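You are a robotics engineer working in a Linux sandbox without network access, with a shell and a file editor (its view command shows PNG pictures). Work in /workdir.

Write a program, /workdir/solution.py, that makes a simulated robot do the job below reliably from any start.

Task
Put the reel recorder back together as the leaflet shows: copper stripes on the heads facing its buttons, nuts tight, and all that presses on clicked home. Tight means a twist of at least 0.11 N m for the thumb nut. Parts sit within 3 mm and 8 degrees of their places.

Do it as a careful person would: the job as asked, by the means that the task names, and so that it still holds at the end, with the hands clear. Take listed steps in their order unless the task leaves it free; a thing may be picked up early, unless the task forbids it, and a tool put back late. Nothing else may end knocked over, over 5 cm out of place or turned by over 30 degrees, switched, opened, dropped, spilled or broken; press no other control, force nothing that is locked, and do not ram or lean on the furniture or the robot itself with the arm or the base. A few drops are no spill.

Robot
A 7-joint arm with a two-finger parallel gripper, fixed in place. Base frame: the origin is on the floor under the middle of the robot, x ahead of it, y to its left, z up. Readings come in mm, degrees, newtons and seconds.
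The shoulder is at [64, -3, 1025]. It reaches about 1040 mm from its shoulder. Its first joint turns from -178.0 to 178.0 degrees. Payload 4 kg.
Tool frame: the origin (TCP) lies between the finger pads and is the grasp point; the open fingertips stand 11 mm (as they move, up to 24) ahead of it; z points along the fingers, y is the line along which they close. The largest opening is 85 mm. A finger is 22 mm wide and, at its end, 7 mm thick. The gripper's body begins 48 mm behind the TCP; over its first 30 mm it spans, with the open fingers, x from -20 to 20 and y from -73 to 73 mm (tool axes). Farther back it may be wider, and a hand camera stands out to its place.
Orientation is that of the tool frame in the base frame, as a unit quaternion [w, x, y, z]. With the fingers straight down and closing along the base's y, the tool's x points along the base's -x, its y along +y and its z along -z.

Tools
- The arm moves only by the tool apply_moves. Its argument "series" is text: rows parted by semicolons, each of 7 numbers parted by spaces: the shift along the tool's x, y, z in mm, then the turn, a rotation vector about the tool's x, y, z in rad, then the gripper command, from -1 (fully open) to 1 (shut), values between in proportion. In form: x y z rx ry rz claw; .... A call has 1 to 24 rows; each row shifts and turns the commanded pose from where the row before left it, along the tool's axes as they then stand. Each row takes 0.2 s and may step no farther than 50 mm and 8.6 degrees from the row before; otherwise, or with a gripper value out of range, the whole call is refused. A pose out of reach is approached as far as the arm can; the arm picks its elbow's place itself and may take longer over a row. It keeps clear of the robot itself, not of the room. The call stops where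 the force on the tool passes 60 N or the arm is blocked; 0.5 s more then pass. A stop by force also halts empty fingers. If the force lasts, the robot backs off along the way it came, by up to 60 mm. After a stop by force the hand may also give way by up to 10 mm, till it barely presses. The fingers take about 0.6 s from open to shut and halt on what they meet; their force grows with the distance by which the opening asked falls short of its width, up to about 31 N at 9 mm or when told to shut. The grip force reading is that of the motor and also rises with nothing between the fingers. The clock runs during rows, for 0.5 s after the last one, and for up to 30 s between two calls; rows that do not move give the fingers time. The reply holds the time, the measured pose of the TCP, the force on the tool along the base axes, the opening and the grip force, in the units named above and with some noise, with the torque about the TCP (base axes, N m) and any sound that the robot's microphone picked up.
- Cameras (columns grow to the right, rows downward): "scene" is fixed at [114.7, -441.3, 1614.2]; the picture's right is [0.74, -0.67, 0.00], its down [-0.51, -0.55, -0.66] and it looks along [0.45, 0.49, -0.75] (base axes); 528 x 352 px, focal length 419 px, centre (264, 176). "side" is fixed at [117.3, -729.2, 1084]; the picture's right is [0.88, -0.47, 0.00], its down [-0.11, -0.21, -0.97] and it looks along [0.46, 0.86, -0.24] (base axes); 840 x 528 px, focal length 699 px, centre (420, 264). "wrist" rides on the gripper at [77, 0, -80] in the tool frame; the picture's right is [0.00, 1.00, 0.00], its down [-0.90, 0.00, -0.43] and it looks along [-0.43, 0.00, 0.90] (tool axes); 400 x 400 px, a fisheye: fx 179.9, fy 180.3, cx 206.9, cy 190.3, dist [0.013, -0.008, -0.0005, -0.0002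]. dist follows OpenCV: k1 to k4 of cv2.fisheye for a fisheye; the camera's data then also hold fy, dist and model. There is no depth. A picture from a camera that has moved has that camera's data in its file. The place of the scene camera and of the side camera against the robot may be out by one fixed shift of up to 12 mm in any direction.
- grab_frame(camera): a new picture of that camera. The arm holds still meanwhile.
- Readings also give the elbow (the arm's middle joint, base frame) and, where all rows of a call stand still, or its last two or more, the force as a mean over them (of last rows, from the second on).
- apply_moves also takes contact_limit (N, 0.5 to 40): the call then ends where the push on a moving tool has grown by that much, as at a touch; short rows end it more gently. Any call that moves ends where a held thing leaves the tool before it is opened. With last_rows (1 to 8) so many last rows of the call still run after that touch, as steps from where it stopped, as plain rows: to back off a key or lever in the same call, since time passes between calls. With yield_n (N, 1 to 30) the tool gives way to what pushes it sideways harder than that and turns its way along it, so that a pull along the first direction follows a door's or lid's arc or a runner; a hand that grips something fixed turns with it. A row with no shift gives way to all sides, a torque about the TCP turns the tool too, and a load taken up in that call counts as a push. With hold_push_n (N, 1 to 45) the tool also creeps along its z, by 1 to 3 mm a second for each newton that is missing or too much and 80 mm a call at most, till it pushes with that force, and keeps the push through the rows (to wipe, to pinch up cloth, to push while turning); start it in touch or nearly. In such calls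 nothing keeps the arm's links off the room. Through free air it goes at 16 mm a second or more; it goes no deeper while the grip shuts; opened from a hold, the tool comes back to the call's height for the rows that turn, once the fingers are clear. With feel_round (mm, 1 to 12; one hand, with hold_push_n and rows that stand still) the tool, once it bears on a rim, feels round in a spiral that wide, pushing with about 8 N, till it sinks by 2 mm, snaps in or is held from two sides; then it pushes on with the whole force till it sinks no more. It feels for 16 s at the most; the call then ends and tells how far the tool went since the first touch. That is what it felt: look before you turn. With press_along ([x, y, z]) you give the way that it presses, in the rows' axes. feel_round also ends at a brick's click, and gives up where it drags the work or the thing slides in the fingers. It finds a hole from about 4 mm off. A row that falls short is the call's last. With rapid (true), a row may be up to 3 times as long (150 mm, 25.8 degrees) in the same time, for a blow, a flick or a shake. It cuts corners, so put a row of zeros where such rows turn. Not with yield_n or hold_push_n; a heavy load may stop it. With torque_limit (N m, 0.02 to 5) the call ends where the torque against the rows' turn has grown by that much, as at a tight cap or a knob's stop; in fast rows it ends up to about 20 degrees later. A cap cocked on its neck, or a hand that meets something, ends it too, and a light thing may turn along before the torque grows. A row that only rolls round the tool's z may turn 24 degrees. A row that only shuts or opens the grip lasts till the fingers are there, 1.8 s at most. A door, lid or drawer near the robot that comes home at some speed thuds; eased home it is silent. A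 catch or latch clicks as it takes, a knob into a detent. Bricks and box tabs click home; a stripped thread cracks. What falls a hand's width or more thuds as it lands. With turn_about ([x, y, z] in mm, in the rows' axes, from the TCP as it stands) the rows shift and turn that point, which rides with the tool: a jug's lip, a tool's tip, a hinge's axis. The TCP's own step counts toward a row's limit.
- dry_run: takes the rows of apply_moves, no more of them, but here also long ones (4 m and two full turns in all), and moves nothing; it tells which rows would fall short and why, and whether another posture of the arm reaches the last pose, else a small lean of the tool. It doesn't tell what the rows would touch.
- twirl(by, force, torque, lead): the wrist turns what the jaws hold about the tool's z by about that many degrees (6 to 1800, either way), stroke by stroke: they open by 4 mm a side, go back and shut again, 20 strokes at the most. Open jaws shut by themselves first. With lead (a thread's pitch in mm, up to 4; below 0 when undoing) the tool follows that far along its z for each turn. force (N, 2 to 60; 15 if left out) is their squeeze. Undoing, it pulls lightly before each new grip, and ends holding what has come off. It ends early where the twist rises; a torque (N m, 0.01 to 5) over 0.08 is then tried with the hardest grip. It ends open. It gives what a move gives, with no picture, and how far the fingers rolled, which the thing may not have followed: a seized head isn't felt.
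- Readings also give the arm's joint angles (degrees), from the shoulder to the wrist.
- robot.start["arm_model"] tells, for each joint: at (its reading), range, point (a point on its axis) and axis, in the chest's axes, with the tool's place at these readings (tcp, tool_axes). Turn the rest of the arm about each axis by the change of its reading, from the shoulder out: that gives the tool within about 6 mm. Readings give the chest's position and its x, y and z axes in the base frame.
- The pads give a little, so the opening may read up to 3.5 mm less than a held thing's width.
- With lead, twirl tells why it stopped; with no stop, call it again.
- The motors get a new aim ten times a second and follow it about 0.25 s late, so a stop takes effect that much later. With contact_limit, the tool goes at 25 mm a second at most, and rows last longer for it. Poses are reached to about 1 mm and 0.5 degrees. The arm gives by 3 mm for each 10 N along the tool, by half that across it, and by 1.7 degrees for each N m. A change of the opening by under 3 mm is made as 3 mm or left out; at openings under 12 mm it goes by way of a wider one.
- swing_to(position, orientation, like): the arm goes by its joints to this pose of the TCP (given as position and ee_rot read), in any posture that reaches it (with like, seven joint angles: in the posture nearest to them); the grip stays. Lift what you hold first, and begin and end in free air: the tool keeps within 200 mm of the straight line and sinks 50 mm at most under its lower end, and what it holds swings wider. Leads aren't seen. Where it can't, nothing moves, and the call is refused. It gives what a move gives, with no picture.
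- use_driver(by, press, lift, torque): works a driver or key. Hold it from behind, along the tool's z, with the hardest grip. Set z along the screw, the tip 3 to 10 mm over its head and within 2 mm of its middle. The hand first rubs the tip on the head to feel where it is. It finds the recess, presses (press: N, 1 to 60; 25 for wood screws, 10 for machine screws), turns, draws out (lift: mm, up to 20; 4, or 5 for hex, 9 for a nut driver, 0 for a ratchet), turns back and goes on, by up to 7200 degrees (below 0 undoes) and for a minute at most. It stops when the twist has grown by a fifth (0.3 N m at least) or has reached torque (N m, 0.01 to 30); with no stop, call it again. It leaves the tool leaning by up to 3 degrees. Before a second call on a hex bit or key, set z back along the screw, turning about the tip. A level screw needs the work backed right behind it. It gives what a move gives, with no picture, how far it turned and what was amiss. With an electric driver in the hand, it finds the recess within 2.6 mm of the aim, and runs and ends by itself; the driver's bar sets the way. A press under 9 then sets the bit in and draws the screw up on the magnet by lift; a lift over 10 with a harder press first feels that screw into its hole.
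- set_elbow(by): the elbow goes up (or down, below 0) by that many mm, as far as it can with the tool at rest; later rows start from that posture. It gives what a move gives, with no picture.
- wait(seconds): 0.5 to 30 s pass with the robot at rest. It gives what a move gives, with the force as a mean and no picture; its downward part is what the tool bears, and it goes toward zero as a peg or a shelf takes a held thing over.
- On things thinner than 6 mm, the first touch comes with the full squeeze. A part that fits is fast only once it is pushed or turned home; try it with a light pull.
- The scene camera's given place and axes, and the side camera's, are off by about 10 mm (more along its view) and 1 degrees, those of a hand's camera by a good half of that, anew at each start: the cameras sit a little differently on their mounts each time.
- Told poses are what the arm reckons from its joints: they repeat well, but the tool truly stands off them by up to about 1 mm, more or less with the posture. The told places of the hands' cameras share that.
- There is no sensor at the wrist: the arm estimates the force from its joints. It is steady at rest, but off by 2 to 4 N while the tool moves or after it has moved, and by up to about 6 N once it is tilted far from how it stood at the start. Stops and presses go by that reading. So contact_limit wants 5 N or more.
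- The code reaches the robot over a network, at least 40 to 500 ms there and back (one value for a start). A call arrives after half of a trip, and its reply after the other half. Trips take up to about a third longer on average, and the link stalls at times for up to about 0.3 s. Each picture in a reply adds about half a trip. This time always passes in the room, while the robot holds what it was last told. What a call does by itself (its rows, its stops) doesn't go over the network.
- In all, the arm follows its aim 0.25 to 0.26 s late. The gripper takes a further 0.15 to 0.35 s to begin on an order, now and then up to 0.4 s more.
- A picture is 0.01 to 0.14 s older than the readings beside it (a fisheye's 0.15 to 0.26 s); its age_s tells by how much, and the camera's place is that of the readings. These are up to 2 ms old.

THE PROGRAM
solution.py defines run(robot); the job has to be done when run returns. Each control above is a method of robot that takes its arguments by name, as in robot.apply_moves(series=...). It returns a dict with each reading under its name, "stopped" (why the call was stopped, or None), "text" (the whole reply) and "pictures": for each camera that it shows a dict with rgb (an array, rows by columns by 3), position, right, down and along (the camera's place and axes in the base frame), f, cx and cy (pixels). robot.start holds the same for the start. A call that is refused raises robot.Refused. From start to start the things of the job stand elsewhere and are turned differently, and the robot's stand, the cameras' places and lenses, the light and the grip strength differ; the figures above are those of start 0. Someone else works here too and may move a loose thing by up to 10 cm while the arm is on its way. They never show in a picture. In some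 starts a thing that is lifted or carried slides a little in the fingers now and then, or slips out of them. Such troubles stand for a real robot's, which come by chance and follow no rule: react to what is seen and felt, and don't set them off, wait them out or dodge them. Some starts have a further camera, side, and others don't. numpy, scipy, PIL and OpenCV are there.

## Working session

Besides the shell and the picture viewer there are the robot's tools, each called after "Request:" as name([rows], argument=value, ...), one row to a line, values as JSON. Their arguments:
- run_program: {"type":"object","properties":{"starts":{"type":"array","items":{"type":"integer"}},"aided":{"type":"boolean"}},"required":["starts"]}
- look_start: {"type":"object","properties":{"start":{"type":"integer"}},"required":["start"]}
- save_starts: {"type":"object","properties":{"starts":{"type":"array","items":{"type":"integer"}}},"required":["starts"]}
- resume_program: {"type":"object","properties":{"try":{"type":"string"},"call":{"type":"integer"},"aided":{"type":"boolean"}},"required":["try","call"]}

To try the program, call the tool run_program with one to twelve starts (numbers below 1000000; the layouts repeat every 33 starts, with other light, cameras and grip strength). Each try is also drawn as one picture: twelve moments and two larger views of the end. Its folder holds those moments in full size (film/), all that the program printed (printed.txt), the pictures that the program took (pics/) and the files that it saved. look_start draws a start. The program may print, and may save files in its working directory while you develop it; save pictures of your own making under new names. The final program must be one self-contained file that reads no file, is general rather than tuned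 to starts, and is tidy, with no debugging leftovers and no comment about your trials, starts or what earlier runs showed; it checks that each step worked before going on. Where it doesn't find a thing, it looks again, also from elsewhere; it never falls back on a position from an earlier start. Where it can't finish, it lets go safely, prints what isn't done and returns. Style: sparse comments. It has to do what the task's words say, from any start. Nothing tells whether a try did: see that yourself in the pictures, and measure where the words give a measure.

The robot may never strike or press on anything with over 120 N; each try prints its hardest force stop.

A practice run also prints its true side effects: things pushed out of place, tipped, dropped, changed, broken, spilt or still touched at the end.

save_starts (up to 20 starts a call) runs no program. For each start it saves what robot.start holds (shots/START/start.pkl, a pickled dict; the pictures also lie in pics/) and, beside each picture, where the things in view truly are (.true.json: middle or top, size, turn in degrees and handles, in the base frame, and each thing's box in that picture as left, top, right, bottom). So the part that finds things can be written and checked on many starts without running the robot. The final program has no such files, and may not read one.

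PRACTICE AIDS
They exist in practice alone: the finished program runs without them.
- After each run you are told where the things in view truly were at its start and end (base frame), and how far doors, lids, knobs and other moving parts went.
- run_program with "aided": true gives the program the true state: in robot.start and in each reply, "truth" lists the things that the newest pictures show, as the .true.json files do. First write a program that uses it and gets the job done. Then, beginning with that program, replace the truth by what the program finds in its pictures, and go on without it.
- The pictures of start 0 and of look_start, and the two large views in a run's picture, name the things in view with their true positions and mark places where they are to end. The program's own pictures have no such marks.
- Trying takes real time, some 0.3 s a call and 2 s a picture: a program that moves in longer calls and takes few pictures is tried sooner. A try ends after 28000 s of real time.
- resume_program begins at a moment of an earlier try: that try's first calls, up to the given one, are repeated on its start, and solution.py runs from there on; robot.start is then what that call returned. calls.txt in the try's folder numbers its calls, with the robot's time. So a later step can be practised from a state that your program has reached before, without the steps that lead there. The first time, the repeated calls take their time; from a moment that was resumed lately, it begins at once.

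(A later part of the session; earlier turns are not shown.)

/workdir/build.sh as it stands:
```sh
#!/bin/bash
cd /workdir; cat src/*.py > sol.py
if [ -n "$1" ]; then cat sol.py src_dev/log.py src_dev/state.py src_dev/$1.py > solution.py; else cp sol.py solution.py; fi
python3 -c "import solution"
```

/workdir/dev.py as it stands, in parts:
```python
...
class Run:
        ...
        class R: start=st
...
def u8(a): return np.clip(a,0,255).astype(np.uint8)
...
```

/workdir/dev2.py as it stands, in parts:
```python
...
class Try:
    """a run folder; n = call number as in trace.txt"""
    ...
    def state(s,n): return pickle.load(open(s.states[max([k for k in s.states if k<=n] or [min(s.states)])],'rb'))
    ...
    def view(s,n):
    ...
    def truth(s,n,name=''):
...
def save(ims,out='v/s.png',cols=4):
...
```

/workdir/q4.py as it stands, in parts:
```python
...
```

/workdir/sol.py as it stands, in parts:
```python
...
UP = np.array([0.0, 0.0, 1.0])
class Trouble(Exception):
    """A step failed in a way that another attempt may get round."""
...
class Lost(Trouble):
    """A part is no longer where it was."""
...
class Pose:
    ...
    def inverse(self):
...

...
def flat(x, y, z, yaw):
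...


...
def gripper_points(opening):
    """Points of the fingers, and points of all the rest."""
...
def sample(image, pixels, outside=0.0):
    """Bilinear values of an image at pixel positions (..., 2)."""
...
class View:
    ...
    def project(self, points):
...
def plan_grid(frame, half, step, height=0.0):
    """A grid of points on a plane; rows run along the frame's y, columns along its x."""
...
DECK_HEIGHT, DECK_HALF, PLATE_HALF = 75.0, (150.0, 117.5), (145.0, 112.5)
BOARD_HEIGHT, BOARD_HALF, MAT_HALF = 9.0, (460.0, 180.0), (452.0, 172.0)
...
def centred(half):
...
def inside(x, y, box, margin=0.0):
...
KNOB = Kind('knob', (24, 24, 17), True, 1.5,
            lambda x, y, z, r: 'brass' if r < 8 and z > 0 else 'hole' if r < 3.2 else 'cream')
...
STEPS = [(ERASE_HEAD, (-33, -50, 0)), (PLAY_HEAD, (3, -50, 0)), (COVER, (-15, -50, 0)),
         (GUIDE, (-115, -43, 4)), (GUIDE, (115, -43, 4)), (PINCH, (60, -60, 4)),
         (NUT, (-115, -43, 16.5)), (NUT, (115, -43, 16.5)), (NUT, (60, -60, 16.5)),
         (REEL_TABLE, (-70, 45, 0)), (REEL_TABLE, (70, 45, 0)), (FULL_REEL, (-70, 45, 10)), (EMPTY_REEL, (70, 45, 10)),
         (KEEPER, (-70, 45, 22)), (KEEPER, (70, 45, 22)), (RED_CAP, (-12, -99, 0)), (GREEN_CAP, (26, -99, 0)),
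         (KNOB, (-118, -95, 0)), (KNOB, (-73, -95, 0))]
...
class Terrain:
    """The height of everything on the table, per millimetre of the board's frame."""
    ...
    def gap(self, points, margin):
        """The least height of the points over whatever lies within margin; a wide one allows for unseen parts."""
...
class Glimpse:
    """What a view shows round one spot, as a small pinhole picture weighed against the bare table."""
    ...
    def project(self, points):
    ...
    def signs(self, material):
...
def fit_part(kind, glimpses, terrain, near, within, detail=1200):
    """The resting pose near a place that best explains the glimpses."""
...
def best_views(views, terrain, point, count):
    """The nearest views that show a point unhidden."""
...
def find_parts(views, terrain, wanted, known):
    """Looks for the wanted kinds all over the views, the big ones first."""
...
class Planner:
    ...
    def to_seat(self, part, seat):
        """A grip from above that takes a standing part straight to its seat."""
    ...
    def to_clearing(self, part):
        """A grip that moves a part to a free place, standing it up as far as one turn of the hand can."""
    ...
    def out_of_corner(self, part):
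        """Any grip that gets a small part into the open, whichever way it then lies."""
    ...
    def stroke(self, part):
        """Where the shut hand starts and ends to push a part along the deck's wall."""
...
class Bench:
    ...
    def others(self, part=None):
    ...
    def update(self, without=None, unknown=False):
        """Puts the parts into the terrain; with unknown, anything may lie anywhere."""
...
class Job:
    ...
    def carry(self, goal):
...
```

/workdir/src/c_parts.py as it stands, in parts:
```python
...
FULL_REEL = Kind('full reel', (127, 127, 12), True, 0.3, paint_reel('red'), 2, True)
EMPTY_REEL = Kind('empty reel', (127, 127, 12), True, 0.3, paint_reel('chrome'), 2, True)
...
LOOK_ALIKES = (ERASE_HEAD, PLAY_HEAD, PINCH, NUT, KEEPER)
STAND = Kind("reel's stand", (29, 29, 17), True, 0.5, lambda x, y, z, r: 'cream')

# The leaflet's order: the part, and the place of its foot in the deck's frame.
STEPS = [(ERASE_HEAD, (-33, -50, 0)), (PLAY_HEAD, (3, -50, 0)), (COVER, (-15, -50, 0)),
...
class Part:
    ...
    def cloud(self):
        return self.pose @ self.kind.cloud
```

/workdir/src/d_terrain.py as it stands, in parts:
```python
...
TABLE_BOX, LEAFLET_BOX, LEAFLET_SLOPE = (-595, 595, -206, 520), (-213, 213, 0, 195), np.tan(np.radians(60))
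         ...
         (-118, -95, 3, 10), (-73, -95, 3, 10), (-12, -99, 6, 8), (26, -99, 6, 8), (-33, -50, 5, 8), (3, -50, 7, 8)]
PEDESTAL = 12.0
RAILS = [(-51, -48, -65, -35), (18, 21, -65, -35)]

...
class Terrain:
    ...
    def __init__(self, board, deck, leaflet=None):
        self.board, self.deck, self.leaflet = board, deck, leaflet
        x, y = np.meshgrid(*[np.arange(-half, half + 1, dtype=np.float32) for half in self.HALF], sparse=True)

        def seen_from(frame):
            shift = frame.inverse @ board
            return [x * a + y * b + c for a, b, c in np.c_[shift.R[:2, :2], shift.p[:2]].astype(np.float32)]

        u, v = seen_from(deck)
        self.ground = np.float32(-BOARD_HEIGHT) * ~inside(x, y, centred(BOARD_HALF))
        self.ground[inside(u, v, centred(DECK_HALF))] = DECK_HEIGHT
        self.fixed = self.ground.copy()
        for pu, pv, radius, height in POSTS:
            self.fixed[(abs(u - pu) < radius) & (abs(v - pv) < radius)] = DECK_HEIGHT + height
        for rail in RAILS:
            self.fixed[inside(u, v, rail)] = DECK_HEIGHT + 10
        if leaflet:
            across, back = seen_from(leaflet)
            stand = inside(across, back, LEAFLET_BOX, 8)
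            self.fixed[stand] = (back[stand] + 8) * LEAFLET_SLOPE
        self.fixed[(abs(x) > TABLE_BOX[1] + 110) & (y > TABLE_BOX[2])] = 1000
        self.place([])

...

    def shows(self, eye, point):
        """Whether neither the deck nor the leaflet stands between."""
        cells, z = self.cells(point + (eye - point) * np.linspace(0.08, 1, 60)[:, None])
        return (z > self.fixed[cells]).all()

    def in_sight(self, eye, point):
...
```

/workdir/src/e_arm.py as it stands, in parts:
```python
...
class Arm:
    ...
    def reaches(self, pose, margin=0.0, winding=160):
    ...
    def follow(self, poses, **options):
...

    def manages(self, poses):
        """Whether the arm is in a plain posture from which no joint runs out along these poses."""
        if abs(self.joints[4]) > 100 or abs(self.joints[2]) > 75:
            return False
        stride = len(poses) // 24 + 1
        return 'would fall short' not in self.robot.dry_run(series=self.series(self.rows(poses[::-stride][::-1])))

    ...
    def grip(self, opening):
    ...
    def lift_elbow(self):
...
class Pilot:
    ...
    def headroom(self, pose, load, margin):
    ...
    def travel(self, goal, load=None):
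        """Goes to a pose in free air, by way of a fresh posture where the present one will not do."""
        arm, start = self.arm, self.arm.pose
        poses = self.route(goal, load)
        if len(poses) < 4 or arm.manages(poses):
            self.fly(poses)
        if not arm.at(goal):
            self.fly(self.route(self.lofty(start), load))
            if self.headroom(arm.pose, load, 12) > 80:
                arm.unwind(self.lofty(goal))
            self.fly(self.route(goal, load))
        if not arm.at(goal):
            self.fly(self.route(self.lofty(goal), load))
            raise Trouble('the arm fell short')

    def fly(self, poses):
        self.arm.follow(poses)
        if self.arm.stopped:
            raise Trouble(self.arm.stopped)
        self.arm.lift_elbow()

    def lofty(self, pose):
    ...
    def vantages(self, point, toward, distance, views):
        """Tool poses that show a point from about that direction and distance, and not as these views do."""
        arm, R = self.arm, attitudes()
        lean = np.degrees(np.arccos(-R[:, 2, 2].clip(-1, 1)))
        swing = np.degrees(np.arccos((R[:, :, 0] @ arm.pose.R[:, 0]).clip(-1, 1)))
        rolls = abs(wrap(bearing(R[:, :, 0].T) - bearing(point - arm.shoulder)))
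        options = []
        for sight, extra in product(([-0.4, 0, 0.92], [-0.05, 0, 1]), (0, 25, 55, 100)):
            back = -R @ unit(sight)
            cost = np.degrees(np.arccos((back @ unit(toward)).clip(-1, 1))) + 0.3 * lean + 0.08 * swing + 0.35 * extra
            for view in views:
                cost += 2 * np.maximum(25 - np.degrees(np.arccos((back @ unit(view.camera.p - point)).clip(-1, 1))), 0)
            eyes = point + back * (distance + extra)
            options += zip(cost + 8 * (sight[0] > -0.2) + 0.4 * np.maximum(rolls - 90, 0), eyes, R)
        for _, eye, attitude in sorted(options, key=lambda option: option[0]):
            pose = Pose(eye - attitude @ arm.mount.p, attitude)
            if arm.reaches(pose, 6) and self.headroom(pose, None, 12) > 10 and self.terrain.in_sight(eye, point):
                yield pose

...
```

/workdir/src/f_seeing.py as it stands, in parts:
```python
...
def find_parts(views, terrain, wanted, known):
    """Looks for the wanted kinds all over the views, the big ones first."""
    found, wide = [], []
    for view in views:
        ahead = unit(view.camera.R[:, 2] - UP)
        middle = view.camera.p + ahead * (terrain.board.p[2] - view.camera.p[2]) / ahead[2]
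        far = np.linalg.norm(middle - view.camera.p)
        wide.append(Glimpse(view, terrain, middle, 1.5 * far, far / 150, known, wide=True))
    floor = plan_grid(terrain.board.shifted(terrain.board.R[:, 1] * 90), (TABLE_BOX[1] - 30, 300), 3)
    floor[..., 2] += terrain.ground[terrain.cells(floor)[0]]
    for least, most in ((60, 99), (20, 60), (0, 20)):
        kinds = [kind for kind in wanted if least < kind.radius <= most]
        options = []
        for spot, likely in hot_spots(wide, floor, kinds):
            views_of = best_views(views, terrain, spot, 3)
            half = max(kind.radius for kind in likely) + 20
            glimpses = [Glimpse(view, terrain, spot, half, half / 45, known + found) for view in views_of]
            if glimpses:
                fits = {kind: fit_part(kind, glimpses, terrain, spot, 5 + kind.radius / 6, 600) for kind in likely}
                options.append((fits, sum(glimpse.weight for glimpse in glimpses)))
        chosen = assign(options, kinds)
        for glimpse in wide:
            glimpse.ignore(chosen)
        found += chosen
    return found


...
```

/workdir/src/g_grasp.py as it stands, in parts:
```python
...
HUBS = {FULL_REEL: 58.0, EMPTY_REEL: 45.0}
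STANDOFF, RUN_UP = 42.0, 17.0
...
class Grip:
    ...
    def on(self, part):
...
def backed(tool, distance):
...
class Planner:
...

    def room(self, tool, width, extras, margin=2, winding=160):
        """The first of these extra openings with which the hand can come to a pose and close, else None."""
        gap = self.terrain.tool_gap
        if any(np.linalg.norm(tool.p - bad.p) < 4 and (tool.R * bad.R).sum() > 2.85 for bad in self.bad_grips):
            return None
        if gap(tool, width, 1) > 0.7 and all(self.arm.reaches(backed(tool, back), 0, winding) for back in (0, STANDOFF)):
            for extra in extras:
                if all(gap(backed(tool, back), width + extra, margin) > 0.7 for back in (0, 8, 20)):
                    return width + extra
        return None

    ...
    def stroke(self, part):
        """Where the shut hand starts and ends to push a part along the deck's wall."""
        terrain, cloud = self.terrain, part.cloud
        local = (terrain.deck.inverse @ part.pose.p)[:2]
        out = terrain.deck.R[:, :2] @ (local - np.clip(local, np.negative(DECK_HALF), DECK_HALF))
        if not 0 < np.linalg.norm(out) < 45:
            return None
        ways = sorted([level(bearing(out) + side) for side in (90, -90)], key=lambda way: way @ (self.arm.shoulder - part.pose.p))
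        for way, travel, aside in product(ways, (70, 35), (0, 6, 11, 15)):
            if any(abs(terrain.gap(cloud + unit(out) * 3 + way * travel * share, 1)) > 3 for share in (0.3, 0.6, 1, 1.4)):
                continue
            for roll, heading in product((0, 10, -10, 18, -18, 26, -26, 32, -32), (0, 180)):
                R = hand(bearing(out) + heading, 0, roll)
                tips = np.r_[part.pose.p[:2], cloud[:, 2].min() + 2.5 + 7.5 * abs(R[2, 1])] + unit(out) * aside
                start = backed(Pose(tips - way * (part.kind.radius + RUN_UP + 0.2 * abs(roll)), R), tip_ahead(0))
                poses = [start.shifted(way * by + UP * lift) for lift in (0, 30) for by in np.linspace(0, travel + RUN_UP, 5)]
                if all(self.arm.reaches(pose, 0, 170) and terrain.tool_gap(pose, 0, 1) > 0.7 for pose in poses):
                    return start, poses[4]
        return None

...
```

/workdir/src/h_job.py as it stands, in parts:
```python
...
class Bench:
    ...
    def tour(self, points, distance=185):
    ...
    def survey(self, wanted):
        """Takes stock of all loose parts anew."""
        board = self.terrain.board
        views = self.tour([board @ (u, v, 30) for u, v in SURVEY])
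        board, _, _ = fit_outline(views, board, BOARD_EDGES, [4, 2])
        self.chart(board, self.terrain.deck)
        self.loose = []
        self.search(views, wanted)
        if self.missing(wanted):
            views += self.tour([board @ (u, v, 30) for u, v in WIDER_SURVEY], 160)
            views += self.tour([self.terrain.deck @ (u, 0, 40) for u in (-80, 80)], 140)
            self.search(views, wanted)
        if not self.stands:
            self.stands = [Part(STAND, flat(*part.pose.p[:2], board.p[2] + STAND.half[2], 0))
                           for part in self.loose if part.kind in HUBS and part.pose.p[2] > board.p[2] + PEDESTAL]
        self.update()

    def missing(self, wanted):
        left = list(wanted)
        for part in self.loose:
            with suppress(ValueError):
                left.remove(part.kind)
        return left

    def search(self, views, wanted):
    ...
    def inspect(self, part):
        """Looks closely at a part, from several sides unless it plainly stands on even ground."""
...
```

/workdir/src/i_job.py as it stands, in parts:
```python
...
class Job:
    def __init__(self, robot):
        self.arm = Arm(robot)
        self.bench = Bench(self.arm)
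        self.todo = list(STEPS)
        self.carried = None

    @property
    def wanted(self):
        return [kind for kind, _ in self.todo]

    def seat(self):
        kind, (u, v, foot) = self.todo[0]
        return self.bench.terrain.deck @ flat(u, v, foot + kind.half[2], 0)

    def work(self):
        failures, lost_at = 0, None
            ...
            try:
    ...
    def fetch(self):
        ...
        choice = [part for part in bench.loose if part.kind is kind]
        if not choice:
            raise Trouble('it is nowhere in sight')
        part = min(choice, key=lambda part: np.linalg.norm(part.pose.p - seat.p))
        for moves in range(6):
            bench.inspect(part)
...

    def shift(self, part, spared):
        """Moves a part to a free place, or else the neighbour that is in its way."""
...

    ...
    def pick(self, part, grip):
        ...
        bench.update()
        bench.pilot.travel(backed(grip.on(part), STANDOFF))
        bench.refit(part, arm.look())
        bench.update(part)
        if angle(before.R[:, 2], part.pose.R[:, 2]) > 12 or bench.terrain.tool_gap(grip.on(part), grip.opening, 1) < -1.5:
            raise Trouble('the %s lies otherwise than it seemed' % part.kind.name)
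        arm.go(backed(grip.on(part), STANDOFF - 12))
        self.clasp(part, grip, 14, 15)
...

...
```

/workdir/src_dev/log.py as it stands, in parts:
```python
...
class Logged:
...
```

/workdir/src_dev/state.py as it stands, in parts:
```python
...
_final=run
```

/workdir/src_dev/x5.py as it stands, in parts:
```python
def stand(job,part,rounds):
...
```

View /workdir/v/s.png

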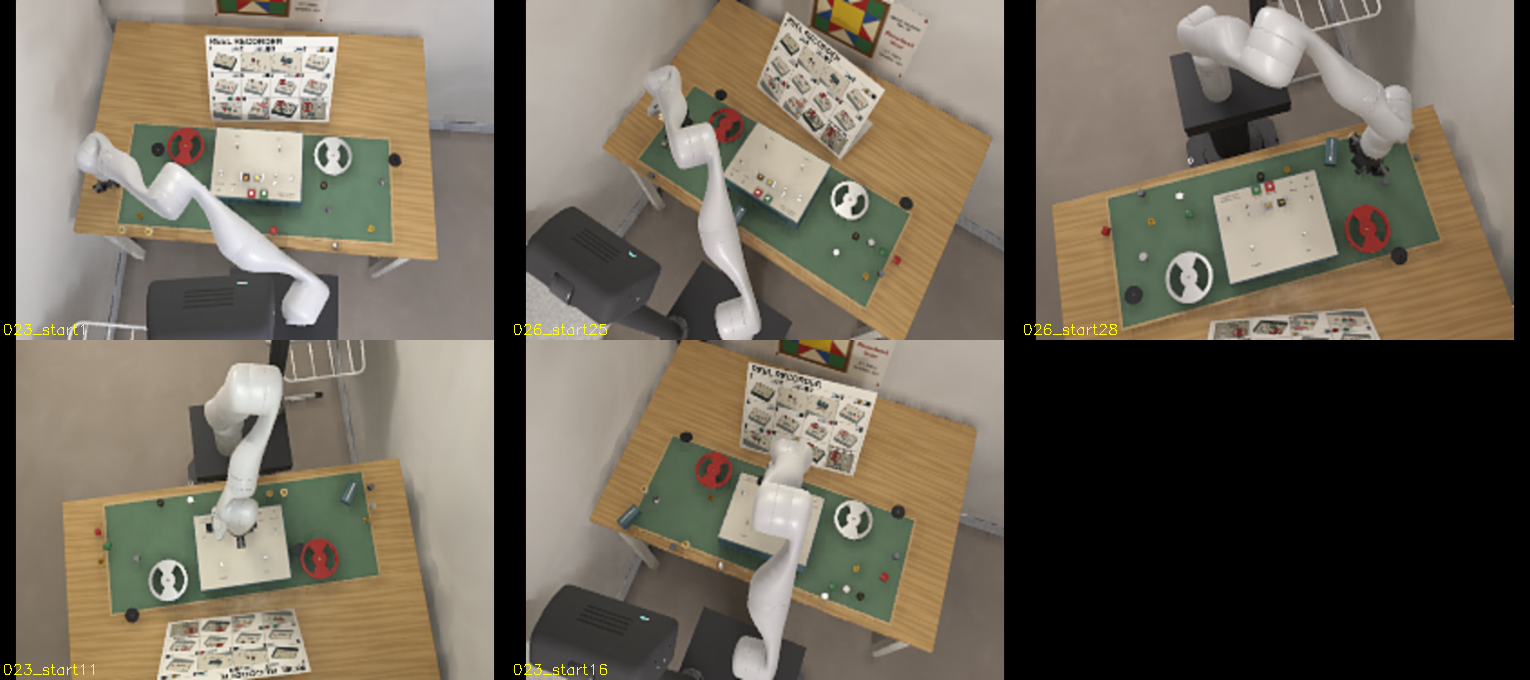

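```bash
cd /workdir
cat > t26.py <<'E'
from dev2 import *
T=Try('026_start26'); 
print([ (t['name'],t['centre'],t.get('tilt')) for n in (0,) for t in T.truth(n,'knob')])
for n0,n1 in ((38,68),(435,468),(736,767),(767,802),(1093,1128)):
    ns=[n for n in T.shots if n0<=n<=n1]
    job=T.job(max(n0,101)); b=job.bench; views=[T.view(n) for n in ns]
    tr=[t for n in ns for t in (T.truth(n,'knob') or []) if t['centre'][1]>400]
    P=np.array([249,475,749.]); print(n0,len(views),tr[-1]['centre'] if tr else None,b.terrain.board.inverse@P)
    vs=best_views(views,b.terrain,P,3)
    gl=[Glimpse(v,b.terrain,P,KNOB.radius+20,(KNOB.radius+20)/45,[]) for v in vs]
    f=fit_part(KNOB,gl,b.terrain,P,7,600); print('  direct',f.pose.p.round(),f.match,[round(g.range) for g in gl])
    known=[p for p in b.others() if p.kind is not KNOB]
    print('  find',[(p.pose.p.round(),round(p.match,2)) for p in find_parts(views,b.terrain,[KNOB,KNOB],known)])
    if n0==736: save([cv2.resize(u8(g.view.rgb),(400,400)) for g in gl]+[cv2.resize(u8(np.dstack([g.signs('cream')*80,g.free*100,g.free*0])),(400,400)) for g in gl],cols=3)
E
python3 -W ignore t26.py
```

```text
[('control knob', [243.0, 242.0, 752.0], 90), ('control knob', [249.0, 475.0, 748.0], 0)]
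38 10 [249.0, 475.0, 748.0] [-437.33 -198.64   -0.49]
  direct [248. 475. 749.] 1.9173959539456567 [223]
  find [(array([248., 475., 749.]), np.float64(1.89)), (array([243., 241., 752.]), np.float64(1.74))]
435 10 [249.0, 475.0, 748.0] [-437.47 -197.95   -0.49]
  direct [248. 476. 749.] 1.4741491762871195 [301]
  find [(array([242., 241., 752.]), np.float64(1.72))]
736 11 [249.0, 475.0, 748.0] [-437.48 -198.7    -0.49]
  direct [254. 474. 749.] nan []
  find [(array([242., 241., 752.]), np.float64(1.8)), (array([591.,  -8., 838.]), np.float64(1.13))]Traceback (most recent call last):
  File "/workdir/t26.py", line 14, in <module>
    if n0==736: save([cv2.resize(u8(g.view.rgb),(400,400)) for g in gl]+[cv2.resize(u8(np.dstack([g.signs('cream')*80,g.free*100,g.free*0])),(400,400)) for g in gl],cols=3)
                ~~~~^^^^^^^^^^^^^^^^^^^^^^^^^^^^^^^^^^^^^^^^^^^^^^^^^^^^^^^^^^^^^^^^^^^^^^^^^^^^^^^^^^^^^^^^^^^^^^^^^^^^^^^^^^^^^^^^^^^^^^^^^^^^^^^^^^^^^^^^^^^^^^^^^^^^^^^^
  File "/workdir/dev2.py", line 36, in save
    ims=ims+[np.zeros_like(ims[0])]*(-len(ims)%cols)
                           ~~~^^^
IndexError: list index out of range
```

View /workdir/v/s.png

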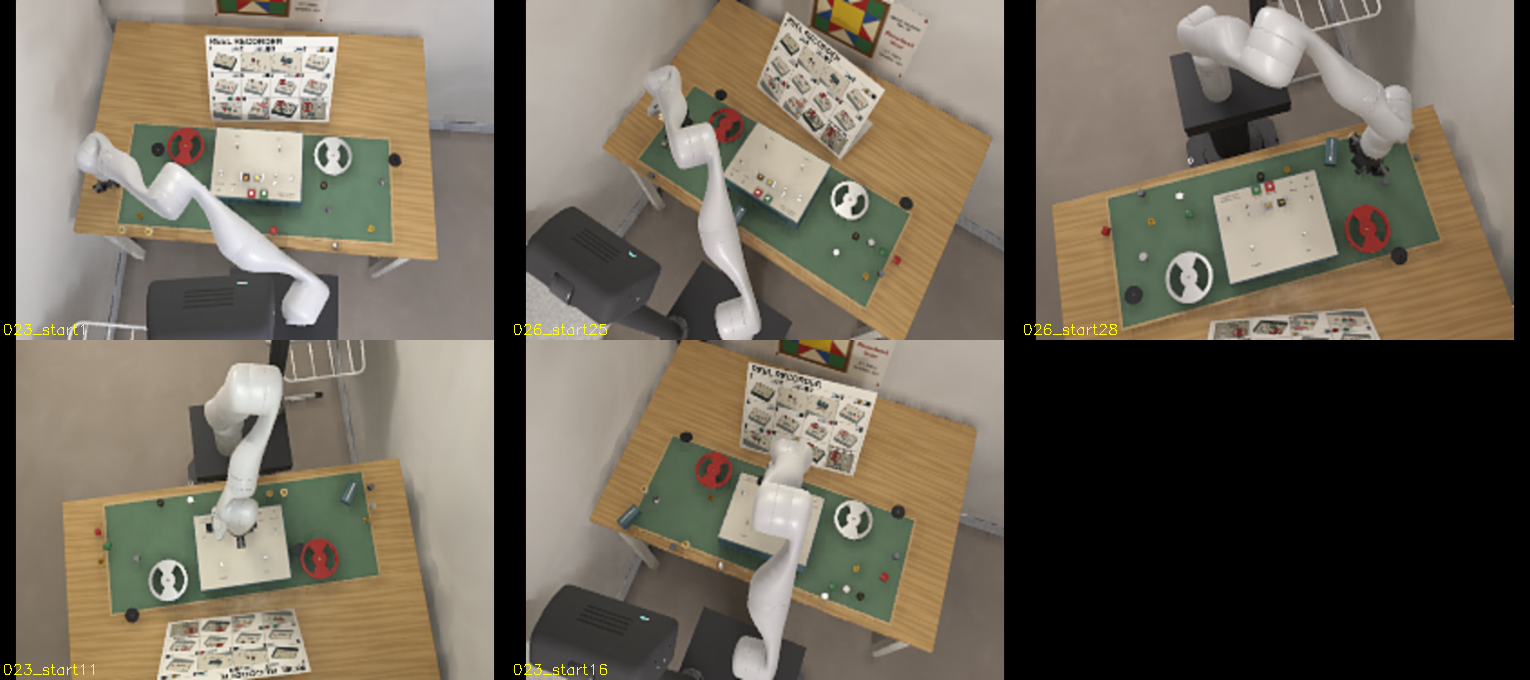

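```bash
cd /workdir && cat > t27.py <<'E'
from dev2 import *
import re
for d in ['026_start26','026_start28','023_start2','026_start31','023_start11']:
    T=Try(d); tr=open('runs/'+d+'/trace.txt').read()
    ends=[(int(a),int(b)) for a,b in re.findall(r'(\d+) search (\d+) views',tr) if int(b)>5][:5]
    for n1,k in ends:
        ns=[n for n in sorted(T.shots) if n<=n1][-k:]
        job=T.job(max(n1,min(T.states))); b=job.bench; views=[T.view(n) for n in ns]; t=b.terrain
        pts=plan_grid(t.board,(480,200),40,8)
        s=''
        nb=0
        for row in pts[::-1]:
            for p in row:
                if t.gap(p[None],15)<-30: c=' '
                else:
                    dd=min([np.linalg.norm(v.camera.p-p) for v in best_views(views,t,p,3)],default=999)
                    c='.' if dd<280 else 'o' if dd<330 else 'X'; nb+=c=='X'
                s+=c
            s+='\n'
        print(d,n1,k,'blind',nb)
        if (d,n1) in [('026_start26',767),('026_start26',802)] or (n1,k)==ends[0] and d=='023_start2': print(s)
E
python3 -W ignore t27.py
```

```text
026_start26 68 10 blind 7
026_start26 101 21 blind 0
026_start26 206 10 blind 5
026_start26 241 21 blind 0
026_start26 468 10 blind 8
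026_start28 70 10 blind 5
026_start28 680 10 blind 2
026_start28 734 10 blind 3
026_start28 826 10 blind 8
026_start28 886 10 blind 3
023_start2 70 10 blind 5
..........oooXXXX........
.........       X........
........         ........
........         ........
...o....         ........
........         ........
........         ........
........         ........
.........................
.........................
.........................

026_start31 70 10 blind 5
023_start11 70 10 blind 0
```

```bash
cd /workdir && cat > t26.py <<'E'
from dev2 import *
import sol,dev
T=Try('026_start26'); P=np.array([249,475,749.])
orig=sol.hot_spots
def hs(wide,floor,kinds):
    r=orig(wide,floor,kinds)
    if kinds:
        kind=KNOB; points = floor + UP * (0.75 * kind.size[2]); total, weight = 0.0, 0.05
        for g in wide:
            px=g.project(points); near=(200/np.linalg.norm(points-g.camera.p,axis=-1))**4
            total=total+near*sample(g.signs(kind.body),px); weight=weight+near*sample(g.free,px)
        heat=cv2.GaussianBlur(total/weight,(0,0),kind.radius/6)
        d=np.linalg.norm((points-P)[...,:2],axis=-1)
        print('   heat at knob %.2f w %.2f'%(heat[d<10].max(),weight[d<10].mean()),'spots',[(s[:2].round().tolist(),round(float(heat[np.unravel_index(np.linalg.norm(points-s,axis=-1).argmin(),heat.shape)]),2)) for s,_ in r])
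        hs.im.append(u8(np.dstack([heat*150]*3))[::-1])
    return r
hs.im=[]
sol.hot_spots=hs
for n1,k in ((468,10),(501,21),(802,21)):
    ns=[n for n in sorted(T.shots) if n<=n1][-k:]
    job=T.job(n1); b=job.bench; views=[T.view(n) for n in ns]
    known=[p for p in b.others() if np.linalg.norm(p.pose.p-P)>20]
    print(n1,[round(np.linalg.norm(v.camera.p-P)) for v in best_views(views,b.terrain,P,3)],'find',[(p.pose.p.round(),round(p.match,2)) for p in sol.find_parts(views,b.terrain,[KNOB],known)])
save(hs.im,cols=3)
E
python3 -W ignore t26.py
```

```text
   heat at knob 1.16 w 0.25 spots [([237.0, 468.0], 1.25), ([237.0, 321.0], 0.54), ([237.0, 39.0], 0.53), ([237.0, 201.0], 0.48), ([237.0, 174.0], 0.48), ([627.0, 125.0], 0.47), ([237.0, 111.0], 0.43), ([237.0, -111.0], 0.42)]
468 [301] find []
   heat at knob 1.18 w 0.25 spots [([238.0, 467.0], 1.23), ([238.0, -115.0], 0.53), ([238.0, 104.0], 0.5), ([238.0, 185.0], 0.49), ([646.0, -58.0], 0.48), ([238.0, 149.0], 0.46), ([238.0, 305.0], 0.44), ([238.0, 38.0], 0.44)]
501 [301] find []
   heat at knob 0.92 w 0.91 spots [([238.0, 474.0], 0.94), ([238.0, -120.0], 0.55), ([238.0, 108.0], 0.5), ([238.0, 153.0], 0.47), ([238.0, 330.0], 0.47), ([646.0, -63.0], 0.45), ([238.0, 183.0], 0.45), ([238.0, 33.0], 0.44)]
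802 [] find []
```

```bash
cd /workdir && cp -r src src_bak026 && python3 - <<'E'
import re
def sub(f,a,b):
    s=open('src/'+f).read(); assert s.count(a)==1,(f,a,s.count(a)); open('src/'+f,'w').write(s.replace(a,b))
sub('d_terrain.py',"        self.fixed[(abs(x) > TABLE_BOX[1] + 110) & (y > TABLE_BOX[2])] = 1000\n","        self.fixed[:, abs(x[0]) > TABLE_BOX[1] + 30] = 1000\n")
sub('d_terrain.py','''    def shows(self, eye, point):
''','''    def indoors(self, tool):
        """Whether hand and wrist keep within the table's ends, where a wall may stand."""
        return abs((self.board.inverse @ tool @ gripper_points(85)[1])[:, 0]).max() < TABLE_BOX[1] + 5

    def shows(self, eye, point):
''')
sub('g_grasp.py','''        if gap(tool, width, 1) > 0.7 and all(self.arm.reaches(backed(tool, back), 0, winding) for back in (0, STANDOFF)):
''','''        if gap(tool, width, 1) > 0.7 and all(self.attains(backed(tool, back), winding) for back in (0, STANDOFF)):
''')
sub('g_grasp.py','''    def room(self, tool''','''    def attains(self, tool, winding):
        return self.arm.reaches(tool, 0, winding) and self.terrain.indoors(tool)

    def room(self, tool''')
sub('g_grasp.py',"if all(self.arm.reaches(pose, 0, 170) and terrain","if all(self.attains(pose, 170) and terrain")
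sub('e_arm.py','''            if arm.reaches(pose, 6) and self.headroom(pose, None, 12) > 10 and self.terrain.in_sight(eye, point):
''','''            if (arm.reaches(pose, 6) and self.terrain.indoors(pose) and self.headroom(pose, None, 12) > 10
                    and self.terrain.in_sight(eye, point)):
''')
sub('e_arm.py','''    def manages(self, poses):
        """Whether the arm is in a plain posture from which no joint runs out along these poses."""
        if abs(self.joints[4]) > 100 or abs(self.joints[2]) > 75:
            return False
''','''    @property
    def contorted(self):
        return abs(self.joints[2]) > 75 or abs(self.joints[4]) > 100

    def manages(self, poses):
        """Whether no joint runs out along these poses."""
''')
sub('e_arm.py','''        if len(poses) < 4 or arm.manages(poses):
            self.fly(poses)
''','''        if len(poses) < 4 or not arm.contorted and arm.manages(poses):
            self.fly(poses, wary=True)
''')
sub('e_arm.py','''    def fly(self, poses):
        self.arm.follow(poses)
        if self.arm.stopped:
            raise Trouble(self.arm.stopped)
        self.arm.lift_elbow()
''','''    def fly(self, poses, wary=False):
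        """Follows poses in short legs with the elbow up; if wary, only while the posture stays plain."""
        arm = self.arm
        for leg in np.array_split(poses, len(poses) // 10 + 1):
            arm.follow(list(leg))
            if arm.stopped:
                raise Trouble(arm.stopped)
            arm.lift_elbow()
            if wary and (arm.contorted or abs(arm.joints[6]) > 172):
                break
''')
sub('f_seeing.py',"terrain.board.R[:, 1] * 90), (TABLE_BOX[1] - 30, 300), 3)","terrain.board.R[:, 1] * 99), (TABLE_BOX[1] - 30, 300), 3)")
sub('h_job.py','''            self.search(views, wanted)
        if not self.stands:''','''            self.fill_in(views)
            self.search(views, wanted)
        if not self.stands:''')
sub('h_job.py','''    def missing(self, wanted):''','''    def fill_in(self, views):
        """Adds views of the places on and round the board that these show only from afar or not at all."""
        terrain = self.terrain
        for point in plan_grid(terrain.board, np.add(BOARD_HALF, 20), 40, 8).reshape(-1, 3):
            ranges = [np.linalg.norm(view.camera.p - point) for view in best_views(views, terrain, point, 3)]
            if min(ranges, default=np.inf) > 290 and len(views) < 30 and terrain.gap(point[None], 15) > -40:
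                views += self.tour([point + UP * 22])

    def missing(self, wanted):''')
sub('i_job.py','''        if not choice:
            raise Trouble('it is nowhere in sight')
''','''        if not choice:
            self.uncover()
            raise Trouble('it is nowhere in sight')
''')
sub('i_job.py','''    def shift(self, part, spared):''','''    def uncover(self):
        """Takes a reel off its stand, where it may hide a part."""
        bench = self.bench
        for reel in bench.loose:
            if reel.on_stand(bench.terrain.board):
                bench.inspect(reel)
                place = reel.pose.p
                self.shift(reel, [])
                raise Lost('it may have lain under the %s' % reel.kind.name, place)

    def shift(self, part, spared):''')
sub('h_job.py',"for part in self.loose if part.kind in HUBS and part.pose.p[2] > board.p[2] + PEDESTAL]","for part in self.loose if part.on_stand(board)]")
sub('c_parts.py','''        return self.pose @ self.kind.cloud''','''        return self.pose @ self.kind.cloud

    def on_stand(self, board):
        return self.kind in (FULL_REEL, EMPTY_REEL) and self.pose.p[2] > board.p[2] + PEDESTAL''')
sub('d_terrain.py',"PEDESTAL = 12.0\n","")
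sub('c_parts.py','''0.5, lambda x, y, z, r: 'cream')
''','''0.5, lambda x, y, z, r: 'cream')
PEDESTAL = 12.0
''')
sub('i_job.py','''        bench.pilot.travel(backed(grip.on(part), STANDOFF))
        bench.refit''','''        try:
            bench.pilot.travel(backed(grip.on(part), STANDOFF))
        except Trouble:
            bench.bad_grips.append(grip.on(part))
            raise
        bench.refit''')
E
./build.sh full; cat src_dev/state.py | head -70; python3 -W ignore t26.py
```

```text
BYNAME={k.name:k for k in [k for k,_ in STEPS]+[STAND]}
def P2(p): return (p.p,p.R)
def dump(job,tag):
    b=job.bench; T=b.terrain; L=lambda ps:[(p.kind.name,P2(p.pose)) for p in ps]
    st=dict(error=job.arm.camera_error,mount=P2(job.arm.mount),board=P2(T.board),deck=P2(T.deck),leaflet=P2(T.leaflet),loose=L(b.loose),seated=L(b.seated),stands=L(b.stands),todo=len(job.todo),asked=job.arm.asked,
      carried=job.carried and (job.carried[0].kind.name,P2(job.carried[1].held),job.carried[1].width,job.carried[1].opening,P2(job.carried[1].goal),job.carried[1].pitch),geo=(job.arm.shoulder,job.arm.upper,job.arm.fore,job.arm.wrist))
    _pk.dump(st,open('state_%03d_%s.pkl'%(job.arm.robot.n,tag),'wb')); return st
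def restore(robot,f):
    st=_pk.load(open(f,'rb')); job=Job.__new__(Job); a=job.arm=Arm.__new__(Arm); a.robot=robot; a.clicked=False
    a.shoulder,a.upper,a.fore,a.wrist=st['geo']; a.mount=Pose(*st['mount']); a.camera_error=st['error']; a.asked=st['asked']
    if 'position' in robot.start: a.note(robot.start)
    else: a.note(robot.wait(seconds=.5))
    b=job.bench=Bench(a); L=lambda ps:[Part(BYNAME[n],Pose(*p)) for n,p in ps]
    b.loose,b.seated,b.stands=L(st['loose']),L(st['seated']),L(st['stands']); b.terrain=Terrain(Pose(*st['board']),Pose(*st['deck']),Pose(*st['leaflet'])); b.chart(b.terrain.board,b.terrain.deck); b.surveyed=True
    job.todo=STEPS[len(STEPS)-st['todo']:]; c=st['carried']
    job.carried=c and (Part(BYNAME[c[0]],a.pose@Pose(*c[1])),Grip(Pose(*c[1]),c[2],c[3],Pose(*c[4]),c[5] if len(c)>5 else 0))
    return job

# tracing: goes to trace.txt, not to the printed output
_T=open('trace.txt','w')
def tr(job,*a): print(job.arm.robot.n,*a,file=_T,flush=True)
def _wrap(cls,name,after,before=None):
    f=getattr(cls,name)
    def g(self,*a,**k):
        if before: before(self,*a)
        try: r=f(self,*a,**k)
        except Trouble as e:
            tr(self,'!!',name,type(e).__name__,e); raise
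        if after: after(self,r,*a)
        return r
    setattr(cls,name,g)
def _d(p): return '%s p%s tilt %.0f yaw %.0f m %.2f'%(p.kind.name,p.pose.p.round(1),p.pose.tilt,p.pose.yaw,p.match)+' ?'*(not p.sure)
def _bf(j): dump(j,'fetch_'+j.wanted[0].name.replace(' ','_')); tr(j,'== fetch',j.wanted[0].name,'real %.0f'%(_tm.time()-j.arm.robot.t0))
_wrap(Job,'fetch',None,_bf)
_wrap(Job,'fit',None,lambda j:dump(j,'fit'))
_wrap(Job,'pick',lambda j,r,p,g:tr(j,'picked',_d(p),'w',j.arm.opening,'held',g.held.p.round(1),'pitch',g.pitch))
_wrap(Job,'put_down',lambda j,r,g:tr(j,'put down at',g.p.round(0)))
_wrap(Job,'hover',lambda j,r,g:tr(j,'hover shift',(r.p-g.p)[:2].round(1),'w',j.arm.opening))
_wrap(Job,'enter',lambda j,r,k,g,reach:tr(j,'  entered',r,'h %.1f'%(j.arm.pose.p[2]-g.p[2]),(j.arm.pose.p-g.p)[:2].round(1),'click',j.arm.clicked,'F',j.arm.force.round(0)),
   lambda j,k,g,reach:tr(j,'  touch h %.1f'%(j.arm.pose.p[2]-g.p[2]),'click',j.arm.clicked))
_wrap(Job,'tighten',lambda j,r:tr(j,'  tighten',r,j.arm.stopped))
_wrap(Job,'press_home',lambda j,r,p,h:tr(j,'  proud %.1f'%r,'click',j.arm.clicked))
_wrap(Job,'take_back',lambda j,r,*a:tr(j,'  taken back'))
_wrap(Job,'set_aside',None)
_wrap(Bench,'refit',lambda b,r,p,v:tr(b,'  refit',len(p.views),_d(p)))
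_wrap(Bench,'search',lambda b,r,v,w:tr(b,'search',len(v),'views; missing',[k.name for k in b.missing(w)],'min match %.2f'%min([p.match for p in b.loose]+[9])))
_wrap(Bench,'calibrate',lambda b,r:tr(b,'calibrated',b.arm.camera_error.round(1),b.terrain.deck.p.round(1),round(b.terrain.deck.yaw,2)))
_unw=Arm.unwind
def _unw2(a,pose):
    j=[int(x) for x in a.joints]; _unw(a,pose); tr(type('J',(),{'arm':a}),'  unwind',j,[int(x) for x in a.joints])
Arm.unwind=_unw2
_look=Arm.look
def _look2(a):
    v=_look(a); v.n=a.robot.n; return v
Arm.look=_look2
_R=open('refits.pkl','wb')
def _rec(b,p,v):
    T=b.terrain
    _pk.dump(dict(kind=p.kind.name,ns=[q.n for q in p.views[-5:]]+[v.n],prior=P2(p.pose),others=[(o.kind.name,P2(o.pose)) for o in b.others(p)],board=P2(T.board),deck=P2(T.deck),leaflet=P2(T.leaflet),error=b.arm.camera_error,mount=P2(b.arm.mount)),_R); _R.flush()
_wrap(Bench,'refit',None,_rec)
_final=run
   heat at knob 0.91 w 0.25 spots [([246.0, 468.0], 0.91), ([627.0, 125.0], 0.47), ([624.0, -28.0], 0.41), ([627.0, 44.0], 0.38), ([270.0, 303.0], 0.37), ([276.0, -243.0], 0.35), ([279.0, -345.0], 0.3)]
468 [301] find [(array([248., 476., 749.]), np.float64(1.48))]
   heat at knob 0.94 w 0.25 spots [([247.0, 467.0], 0.94), ([646.0, -58.0], 0.48), ([646.0, -94.0], 0.43), ([646.0, -19.0], 0.42), ([586.0, 83.0], 0.42), ([247.0, 308.0], 0.38), ([583.0, -28.0], 0.38), ([583.0, 5.0], 0.37)]
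501 [301] find [(array([248., 476., 749.]), np.float64(1.44))]
   heat at knob 0.87 w 0.90 spots [([247.0, 468.0], 0.87), ([646.0, -63.0], 0.45), ([646.0, -0.0], 0.39), ([247.0, 324.0], 0.38), ([583.0, -18.0], 0.38), ([583.0, -81.0], 0.35), ([583.0, 21.0], 0.35), ([646.0, 45.0], 0.34)]
802 [] find [(array([592.,  20., 838.]), np.float64(1.15))]
```

```bash
cd /workdir && cat > t28.py <<'E'
from dev2 import *
T=Try('026_start26'); P=np.array([249,475,749.])
for n1,k in ((802,21),(736,21),(638,21)):
    ns=[n for n in sorted(T.shots) if n<=n1][-k:]
    job=T.job(n1); b=job.bench; views=[T.view(n) for n in ns]; t=b.terrain
    out=[]
    for point in plan_grid(t.board, np.add(BOARD_HALF, 20), 40, 8).reshape(-1, 3):
        ranges = [np.linalg.norm(view.camera.p - point) for view in best_views(views, t, point, 3)]
        if min(ranges, default=np.inf) > 290 and t.gap(point[None], 15) > -40: out.append((t.board.inverse@point)[:2].round().tolist())
    print(n1,out)
# grips for start 28's knob
T=Try('026_start28'); job=T.job(636); b=job.bench
part=[p for p in b.loose if p.kind is KNOB][0]; b.update(part); pl=b.planner
print(part.pose.p,part.pose.tilt)
for f in (pl.to_clearing,pl.out_of_corner):
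    t0=time.time(); g=f(part)
    print(g and (g.on(part).p.round(1),g.on(part).R[:,2].round(2),g.width,g.opening,g.pitch,(g.goal@g.held).tilt),time.time()-t0)
E
python3 -W ignore t28.py; cat survey2.py | head -30; cat t25.py
```

```text
802 [[-480.0, -200.0], [-440.0, -200.0], [-400.0, -200.0], [-440.0, -160.0], [200.0, 120.0], [160.0, 160.0], [-40.0, 200.0], [0.0, 200.0], [40.0, 200.0], [80.0, 200.0], [120.0, 200.0], [160.0, 200.0]]
736 [[-480.0, -200.0], [-440.0, -200.0], [-400.0, -200.0], [-440.0, -160.0], [200.0, 120.0], [160.0, 160.0], [200.0, 160.0], [-40.0, 200.0], [0.0, 200.0], [40.0, 200.0], [80.0, 200.0], [120.0, 200.0], [160.0, 200.0]]
638 [[-480.0, -200.0], [-440.0, -200.0], [-400.0, -200.0], [-440.0, -160.0], [200.0, 120.0], [160.0, 160.0], [-40.0, 200.0], [0.0, 200.0], [40.0, 200.0], [80.0, 200.0], [120.0, 200.0], [160.0, 200.0]]
[341.64 547.55 752.16] 89.99999427042322
(array([341.6, 547.5, 775.4]), array([ 0.,  0., -1.]), 24, 38, 0, np.float64(89.99999999999999)) 0.22152304649353027
(array([341.6, 547.5, 765.9]), array([ 0., -0., -1.]), np.float64(24.1627540512917), np.float64(38.1627540512917), 0, np.float64(89.99999427042322)) 1.7360191345214844
import json,glob,sys,os
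for s in list(range(36))+[66,67]:
    seen={}
    if not os.path.exists(f'shots/{s}'): continue
    for c in ['scene','wrist','side']:
        f=f'shots/{s}/pics/000_{c}.true.json'
        if not os.path.exists(f): continue
        for t in json.load(open(f))['things']:
            seen[(t['name'],tuple(t['centre']) if 'centre' in t else None)]=t
    deck=[t for t in seen.values() if 'deck' in t['name']][0]
    print('== start',s, 'side' if os.path.exists(f'shots/{s}/pics/000_side.png') else '-', len(seen), 'deck',deck['centre'],deck['yaw'], [ (t['name'][:5],t['centre'][0]-deck['centre'][0],t['centre'][1]-deck['centre'][1]) for t in seen.values() if 'tape' in t['name']])
    print('      ', '; '.join(f"{t['name']} ({t['centre'][0]-deck['centre'][0]:.0f},{t['centre'][1]-deck['centre'][1]:.0f},{t['centre'][2]-deck['centre'][2]+55:.0f}) t{t['tilt']}" for k,t in sorted(seen.items()) if t['tilt']>2 or t['foot_top_z'][0]<deck['foot_top_z'][0]-2))
from dev2 import *
T=Try('023_start8'); job=T.job(772); b=job.bench; a=job.arm; pl=b.planner
part=[p for p in b.loose if p.kind is GREEN_CAP][0]
b.loose=[part]
for kind,R in ((NUT,np.eye(3)),(GREEN_CAP,turn('z',40)),(KEEPER,turn('x',90))):
  part.kind=kind; print(kind.name)
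  for x in (291,286,280,274):
    row=''
    for y in (0,-40,80,130):
        part.pose=Pose(np.array([min(x,302.4-(part.kind.cloud@R.T)[:,0].max()),y,749+kind.half[2]]),R); b.update(part); t=time.time(); s=pl.stroke(part)
        row+=' %8s'%('%d/%d'%(s[2][1],angle(s[0].R[:,2],-UP)) if s else '-')
    print(x,row,'%.1f s'%(time.time()-t))
```

```bash
cd /workdir && cat > t29.py <<'E'
from dev2 import *
import sol
seen={}
for d in sorted(glob.glob('runs/01[69]_start*')+glob.glob('runs/02[36]_start*')): seen[int(d.split('start')[1])]=d
ind=sol.Terrain.indoors
def plan(b,p):
    pl=b.planner; b.update(p)
    if p.pose.tilt<3:
        u,v,f=[s for k,s in STEPS if k is p.kind][0]
        if pl.to_seat(p,b.terrain.deck@flat(u,v,f+p.kind.half[2],0)): return 'seat'
    g=pl.to_clearing(p)
    if g: return 'up' if (g.goal@g.held).tilt<45 else 'lie'
    return 'corner' if pl.out_of_corner(p) else 'stroke' if pl.stroke(p) else 'NONE'
for s,d in sorted(seen.items()):
    T=Try(d); job=T.job(min(T.states)); b=job.bench; out=[]
    for p in b.loose:
        loc=b.terrain.board.inverse@p.pose.p
        if abs(loc[0])<300: continue
        sol.Terrain.indoors=ind; new=plan(b,p)
        if new=='seat': continue
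        sol.Terrain.indoors=lambda s,t:True; old=plan(b,p)
        if new!=old or new=='NONE': out.append('%s(%d,%d) %s->%s'%(p.kind.name,*loc[:2],old,new))
    if out: print(s,out)
E
python3 -W ignore t29.py
```

```text
5 ['reel table(-303,95) NONE->NONE']
```

```bash
cd /workdir && cat > q6.py <<'E'
from dev2 import *
import re
for d in sorted(glob.glob('runs/01[69]_start*')+glob.glob('runs/02[36]_start*')):
    T=Try(d); L=open(d+'/trace.txt').read().split('\n'); st=T.state(10000); D=Pose(*st['deck'])
    for n,(name,k,r) in enumerate(T.log):
        if 'left the tool' in (r.get('stopped') or ''):
            before=[l for l in L if l and 'picked' in l and int(l.split()[0])<=n][-1]
            kind=re.search(r'picked (.*?) p\[',before).group(1)
            after=[l for l in L if l and 'refit' in l and kind in l and 'tilt' in l and int(l.split()[0])>n]
            p=re.search(r'p\[(.*?)\] tilt (\d+)',after[0]) if after else None
            print(d[5:],n,'+%d'%(n-int(before.split()[0])),kind,(D.inverse@np.array(r['position'])).round().astype(int),'->',p and ((D.inverse@np.array(p.group(1).split(),float)).round().astype(int).tolist(),p.group(2)))
E
python3 -W ignore q6.py
```

```text
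016_start5 85 +1 play head [-212  -54   70] -> ([-244, -54, -65], '0')
016_start5 140 +21 head cover [-188 -221  -42] -> None
019_start8 106 +1 head cover [-273 -104    1] -> ([-254, -114, -62], '0')
019_start8 178 +1 guide roller [-200 -130   70] -> ([-243, -141, -69], '0')
019_start8 486 +18 thumb nut [-292  -65   52] -> ([-287, -65, -69], '0')
023_start11 756 +2 red cap [ 488 -117    8] -> ([508, -126, -77], '180')
023_start16 530 +2 empty reel [-282  -10  -10] -> ([-267, -74, -69], '0')
023_start17 333 +2 thumb nut [380  -9  46] -> ([382, -9, -69], '0')
023_start18 231 +2 guide roller [187  30  70] -> ([187, 30, -69], '0')
023_start18 663 +2 full reel [-358   -2   80] -> ([-356, -3, -69], '0')
023_start19 205 +2 pinch roller [166 -64  70] -> ([208, -66, -69], '0')
023_start20 531 +37 full reel [-242 -109  -24] -> None
023_start8 89 +2 erase head [-265 -197   51] -> ([-220, -173, -65], '0')
023_start8 147 +2 play head [-263  -53   71] -> ([-271, -63, -65], '0')
023_start8 450 +2 reel table [-291  207   45] -> ([-310, 223, -79], '0')
026_start15 234 +2 pinch roller [ 13 114  70] -> ([1, 154, -69], '0')
026_start15 340 +2 thumb nut [ 34 231  88] -> ([28, 267, -69], '0')
026_start22 126 +2 play head [ 329 -123   70] -> ([324, -116, -65], '90')
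026_start23 296 +2 thumb nut [295 -92  -3] -> ([255, -134, -69], '0')
026_start26 423 +2 thumb nut [-216 -126   71] -> ([-233, -153, -64], '90')
026_start29 284 +2 thumb nut [-151  -64   62] -> ([-166, -74, -69], '0')
026_start29 427 +2 reel table [-295  -76  -16] -> ([-298, -72, -70], '0')
026_start29 495 +2 reel table [370 -22  31] -> ([372, -23, -70], '0')
026_start30 604 +2 knob [ 45 181  69] -> ([29, 222, -66], '180')
026_start31 394 +4 reel table [381   7 -35] -> ([380, 4, -70], '0')
026_start8 308 +2 thumb nut [-214  -56   60] -> ([-213, -49, -69], '180')
```

```bash
cd /workdir && cat > src_dev/x7.py <<'E'

_rng=np.random.default_rng(int(abs(_tm.time()*1000))%100000); _dropped=set()
_hover=Job.hover
def _hover2(j,goal):
    step=len(j.todo); a=j.arm; T=j.bench.terrain
    if step not in _dropped:
        _dropped.add(step)
        if _rng.random()<0.25:
            part,grip=j.carried
            seat=(T.deck.inverse@goal.p)[:2]; here=(T.deck.inverse@a.pose.p)[:2]
            ts=[t for t in np.linspace(0,1,50) if inside(*(here+(seat-here)*t),centred(DECK_HALF))]
            at=here+(seat-here)*_rng.choice(ts)
            j.carry(Pose(T.deck@np.r_[at,72],goal.R))
            a.grip(a.opening+8); a.grip(0); tr(j,'## DROPPED',part.kind.name,at.round())
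            j.carried=None
            raise Lost('it slipped out of the fingers',a.pose.p)
    return _hover(j,goal)
Job.hover=_hover2
def run(robot):
    robot=Logged(robot)
    try: _final(robot)
    finally: robot.save()
E
./build.sh x7; cat src_dev/log.py; cat rep.py; df -h /workdir | tail -1; du -sh runs
```

```text
import pickle as _pk, time as _tm
class Logged:
    def __init__(s,r):
        s.r=r; s.start=r.start; s.Refused=r.Refused; s.log=[('start',{}, {k:v for k,v in r.start.items() if k!='pictures'})]; s.t0=_tm.time(); s.n=0; s.tr=0
        s.f=open('calls_full.txt','w')
    def __getattr__(s,name):
        def call(**k):
            t=_tm.time()
            r=getattr(s.r,name)(**k); s.n+=1; s.tr+=_tm.time()-t
            s.log.append((name,k,{a:b for a,b in r.items() if a not in('pictures',)}))
            if 'position' in r:
                print(s.n,name,{a:(b if a!='series' else b.count(';')+1) for a,b in k.items()},'t',r['t'],'p',r['position'],'F',r['ft_force'],'w',r['gripper_width'],'j',[int(j) for j in r['joint angles']],r.get('heard',''),(r['stopped'] or '')[:110],
                  {a:b for a,b in r.items() if a not in ['stopped','text','t','position','ee_rot','ft_force','torque','gripper_width','grasp_force','joint angles','elbow',"joints allow a turn about the tool's z of",'chest position','chest axes','truth','pictures','mean force','stops so far','heard'] and 'stopped' not in a} or '',file=s.f,flush=True)
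            else: print(s.n,name,k if name=='grab_frame' else r['text'][:200],file=s.f,flush=True)
            return r
        return call
    def save(s,**extra):
        _pk.dump(dict(log=s.log,**extra),open('log.pkl','wb')); print('real %.0f s, in calls %.0f s'%(_tm.time()-s.t0,s.tr))
"""summary of the runs with this prefix: true end errors and troubles"""
from dev2 import *
import re
TN={'full reel':'full tape reel','empty reel':'empty tape reel','knob':'control knob','red cap':'red button cap','green cap':'green button cap'}
for d in sorted(glob.glob('runs/%s_start*'%sys.argv[1]),key=lambda d:int(d.split('start')[1])):
    T=open(d+'/trace.txt').read(); P=open(d+'/printed.txt').read()
    touch=[float(x) for x in re.findall(r'proud (-?[\d.]+)',T)]
    print(d[5:],'DONE' if 'is together' in P else 'FAIL','calls',T.splitlines()[-1].split()[0],'moves',T.count('put down'),'noentry',T.count('entered False'),'back',T.count('taken back'),'proud %.1f..%.1f'%(min(touch+[9]),max(touch+[-9])),'trouble',P.count('trying again'),'slips',P.count('slipped'),
      'minmatch',min(re.findall(r'picked.* m ([\d.]+)',T)+['9']),re.findall(r"missing (\[.+?\])",T)[:2] or '',re.findall('real \d+',P))
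/dev/vda        252G  2.8G   79G   4% /
1.3G	runs
```

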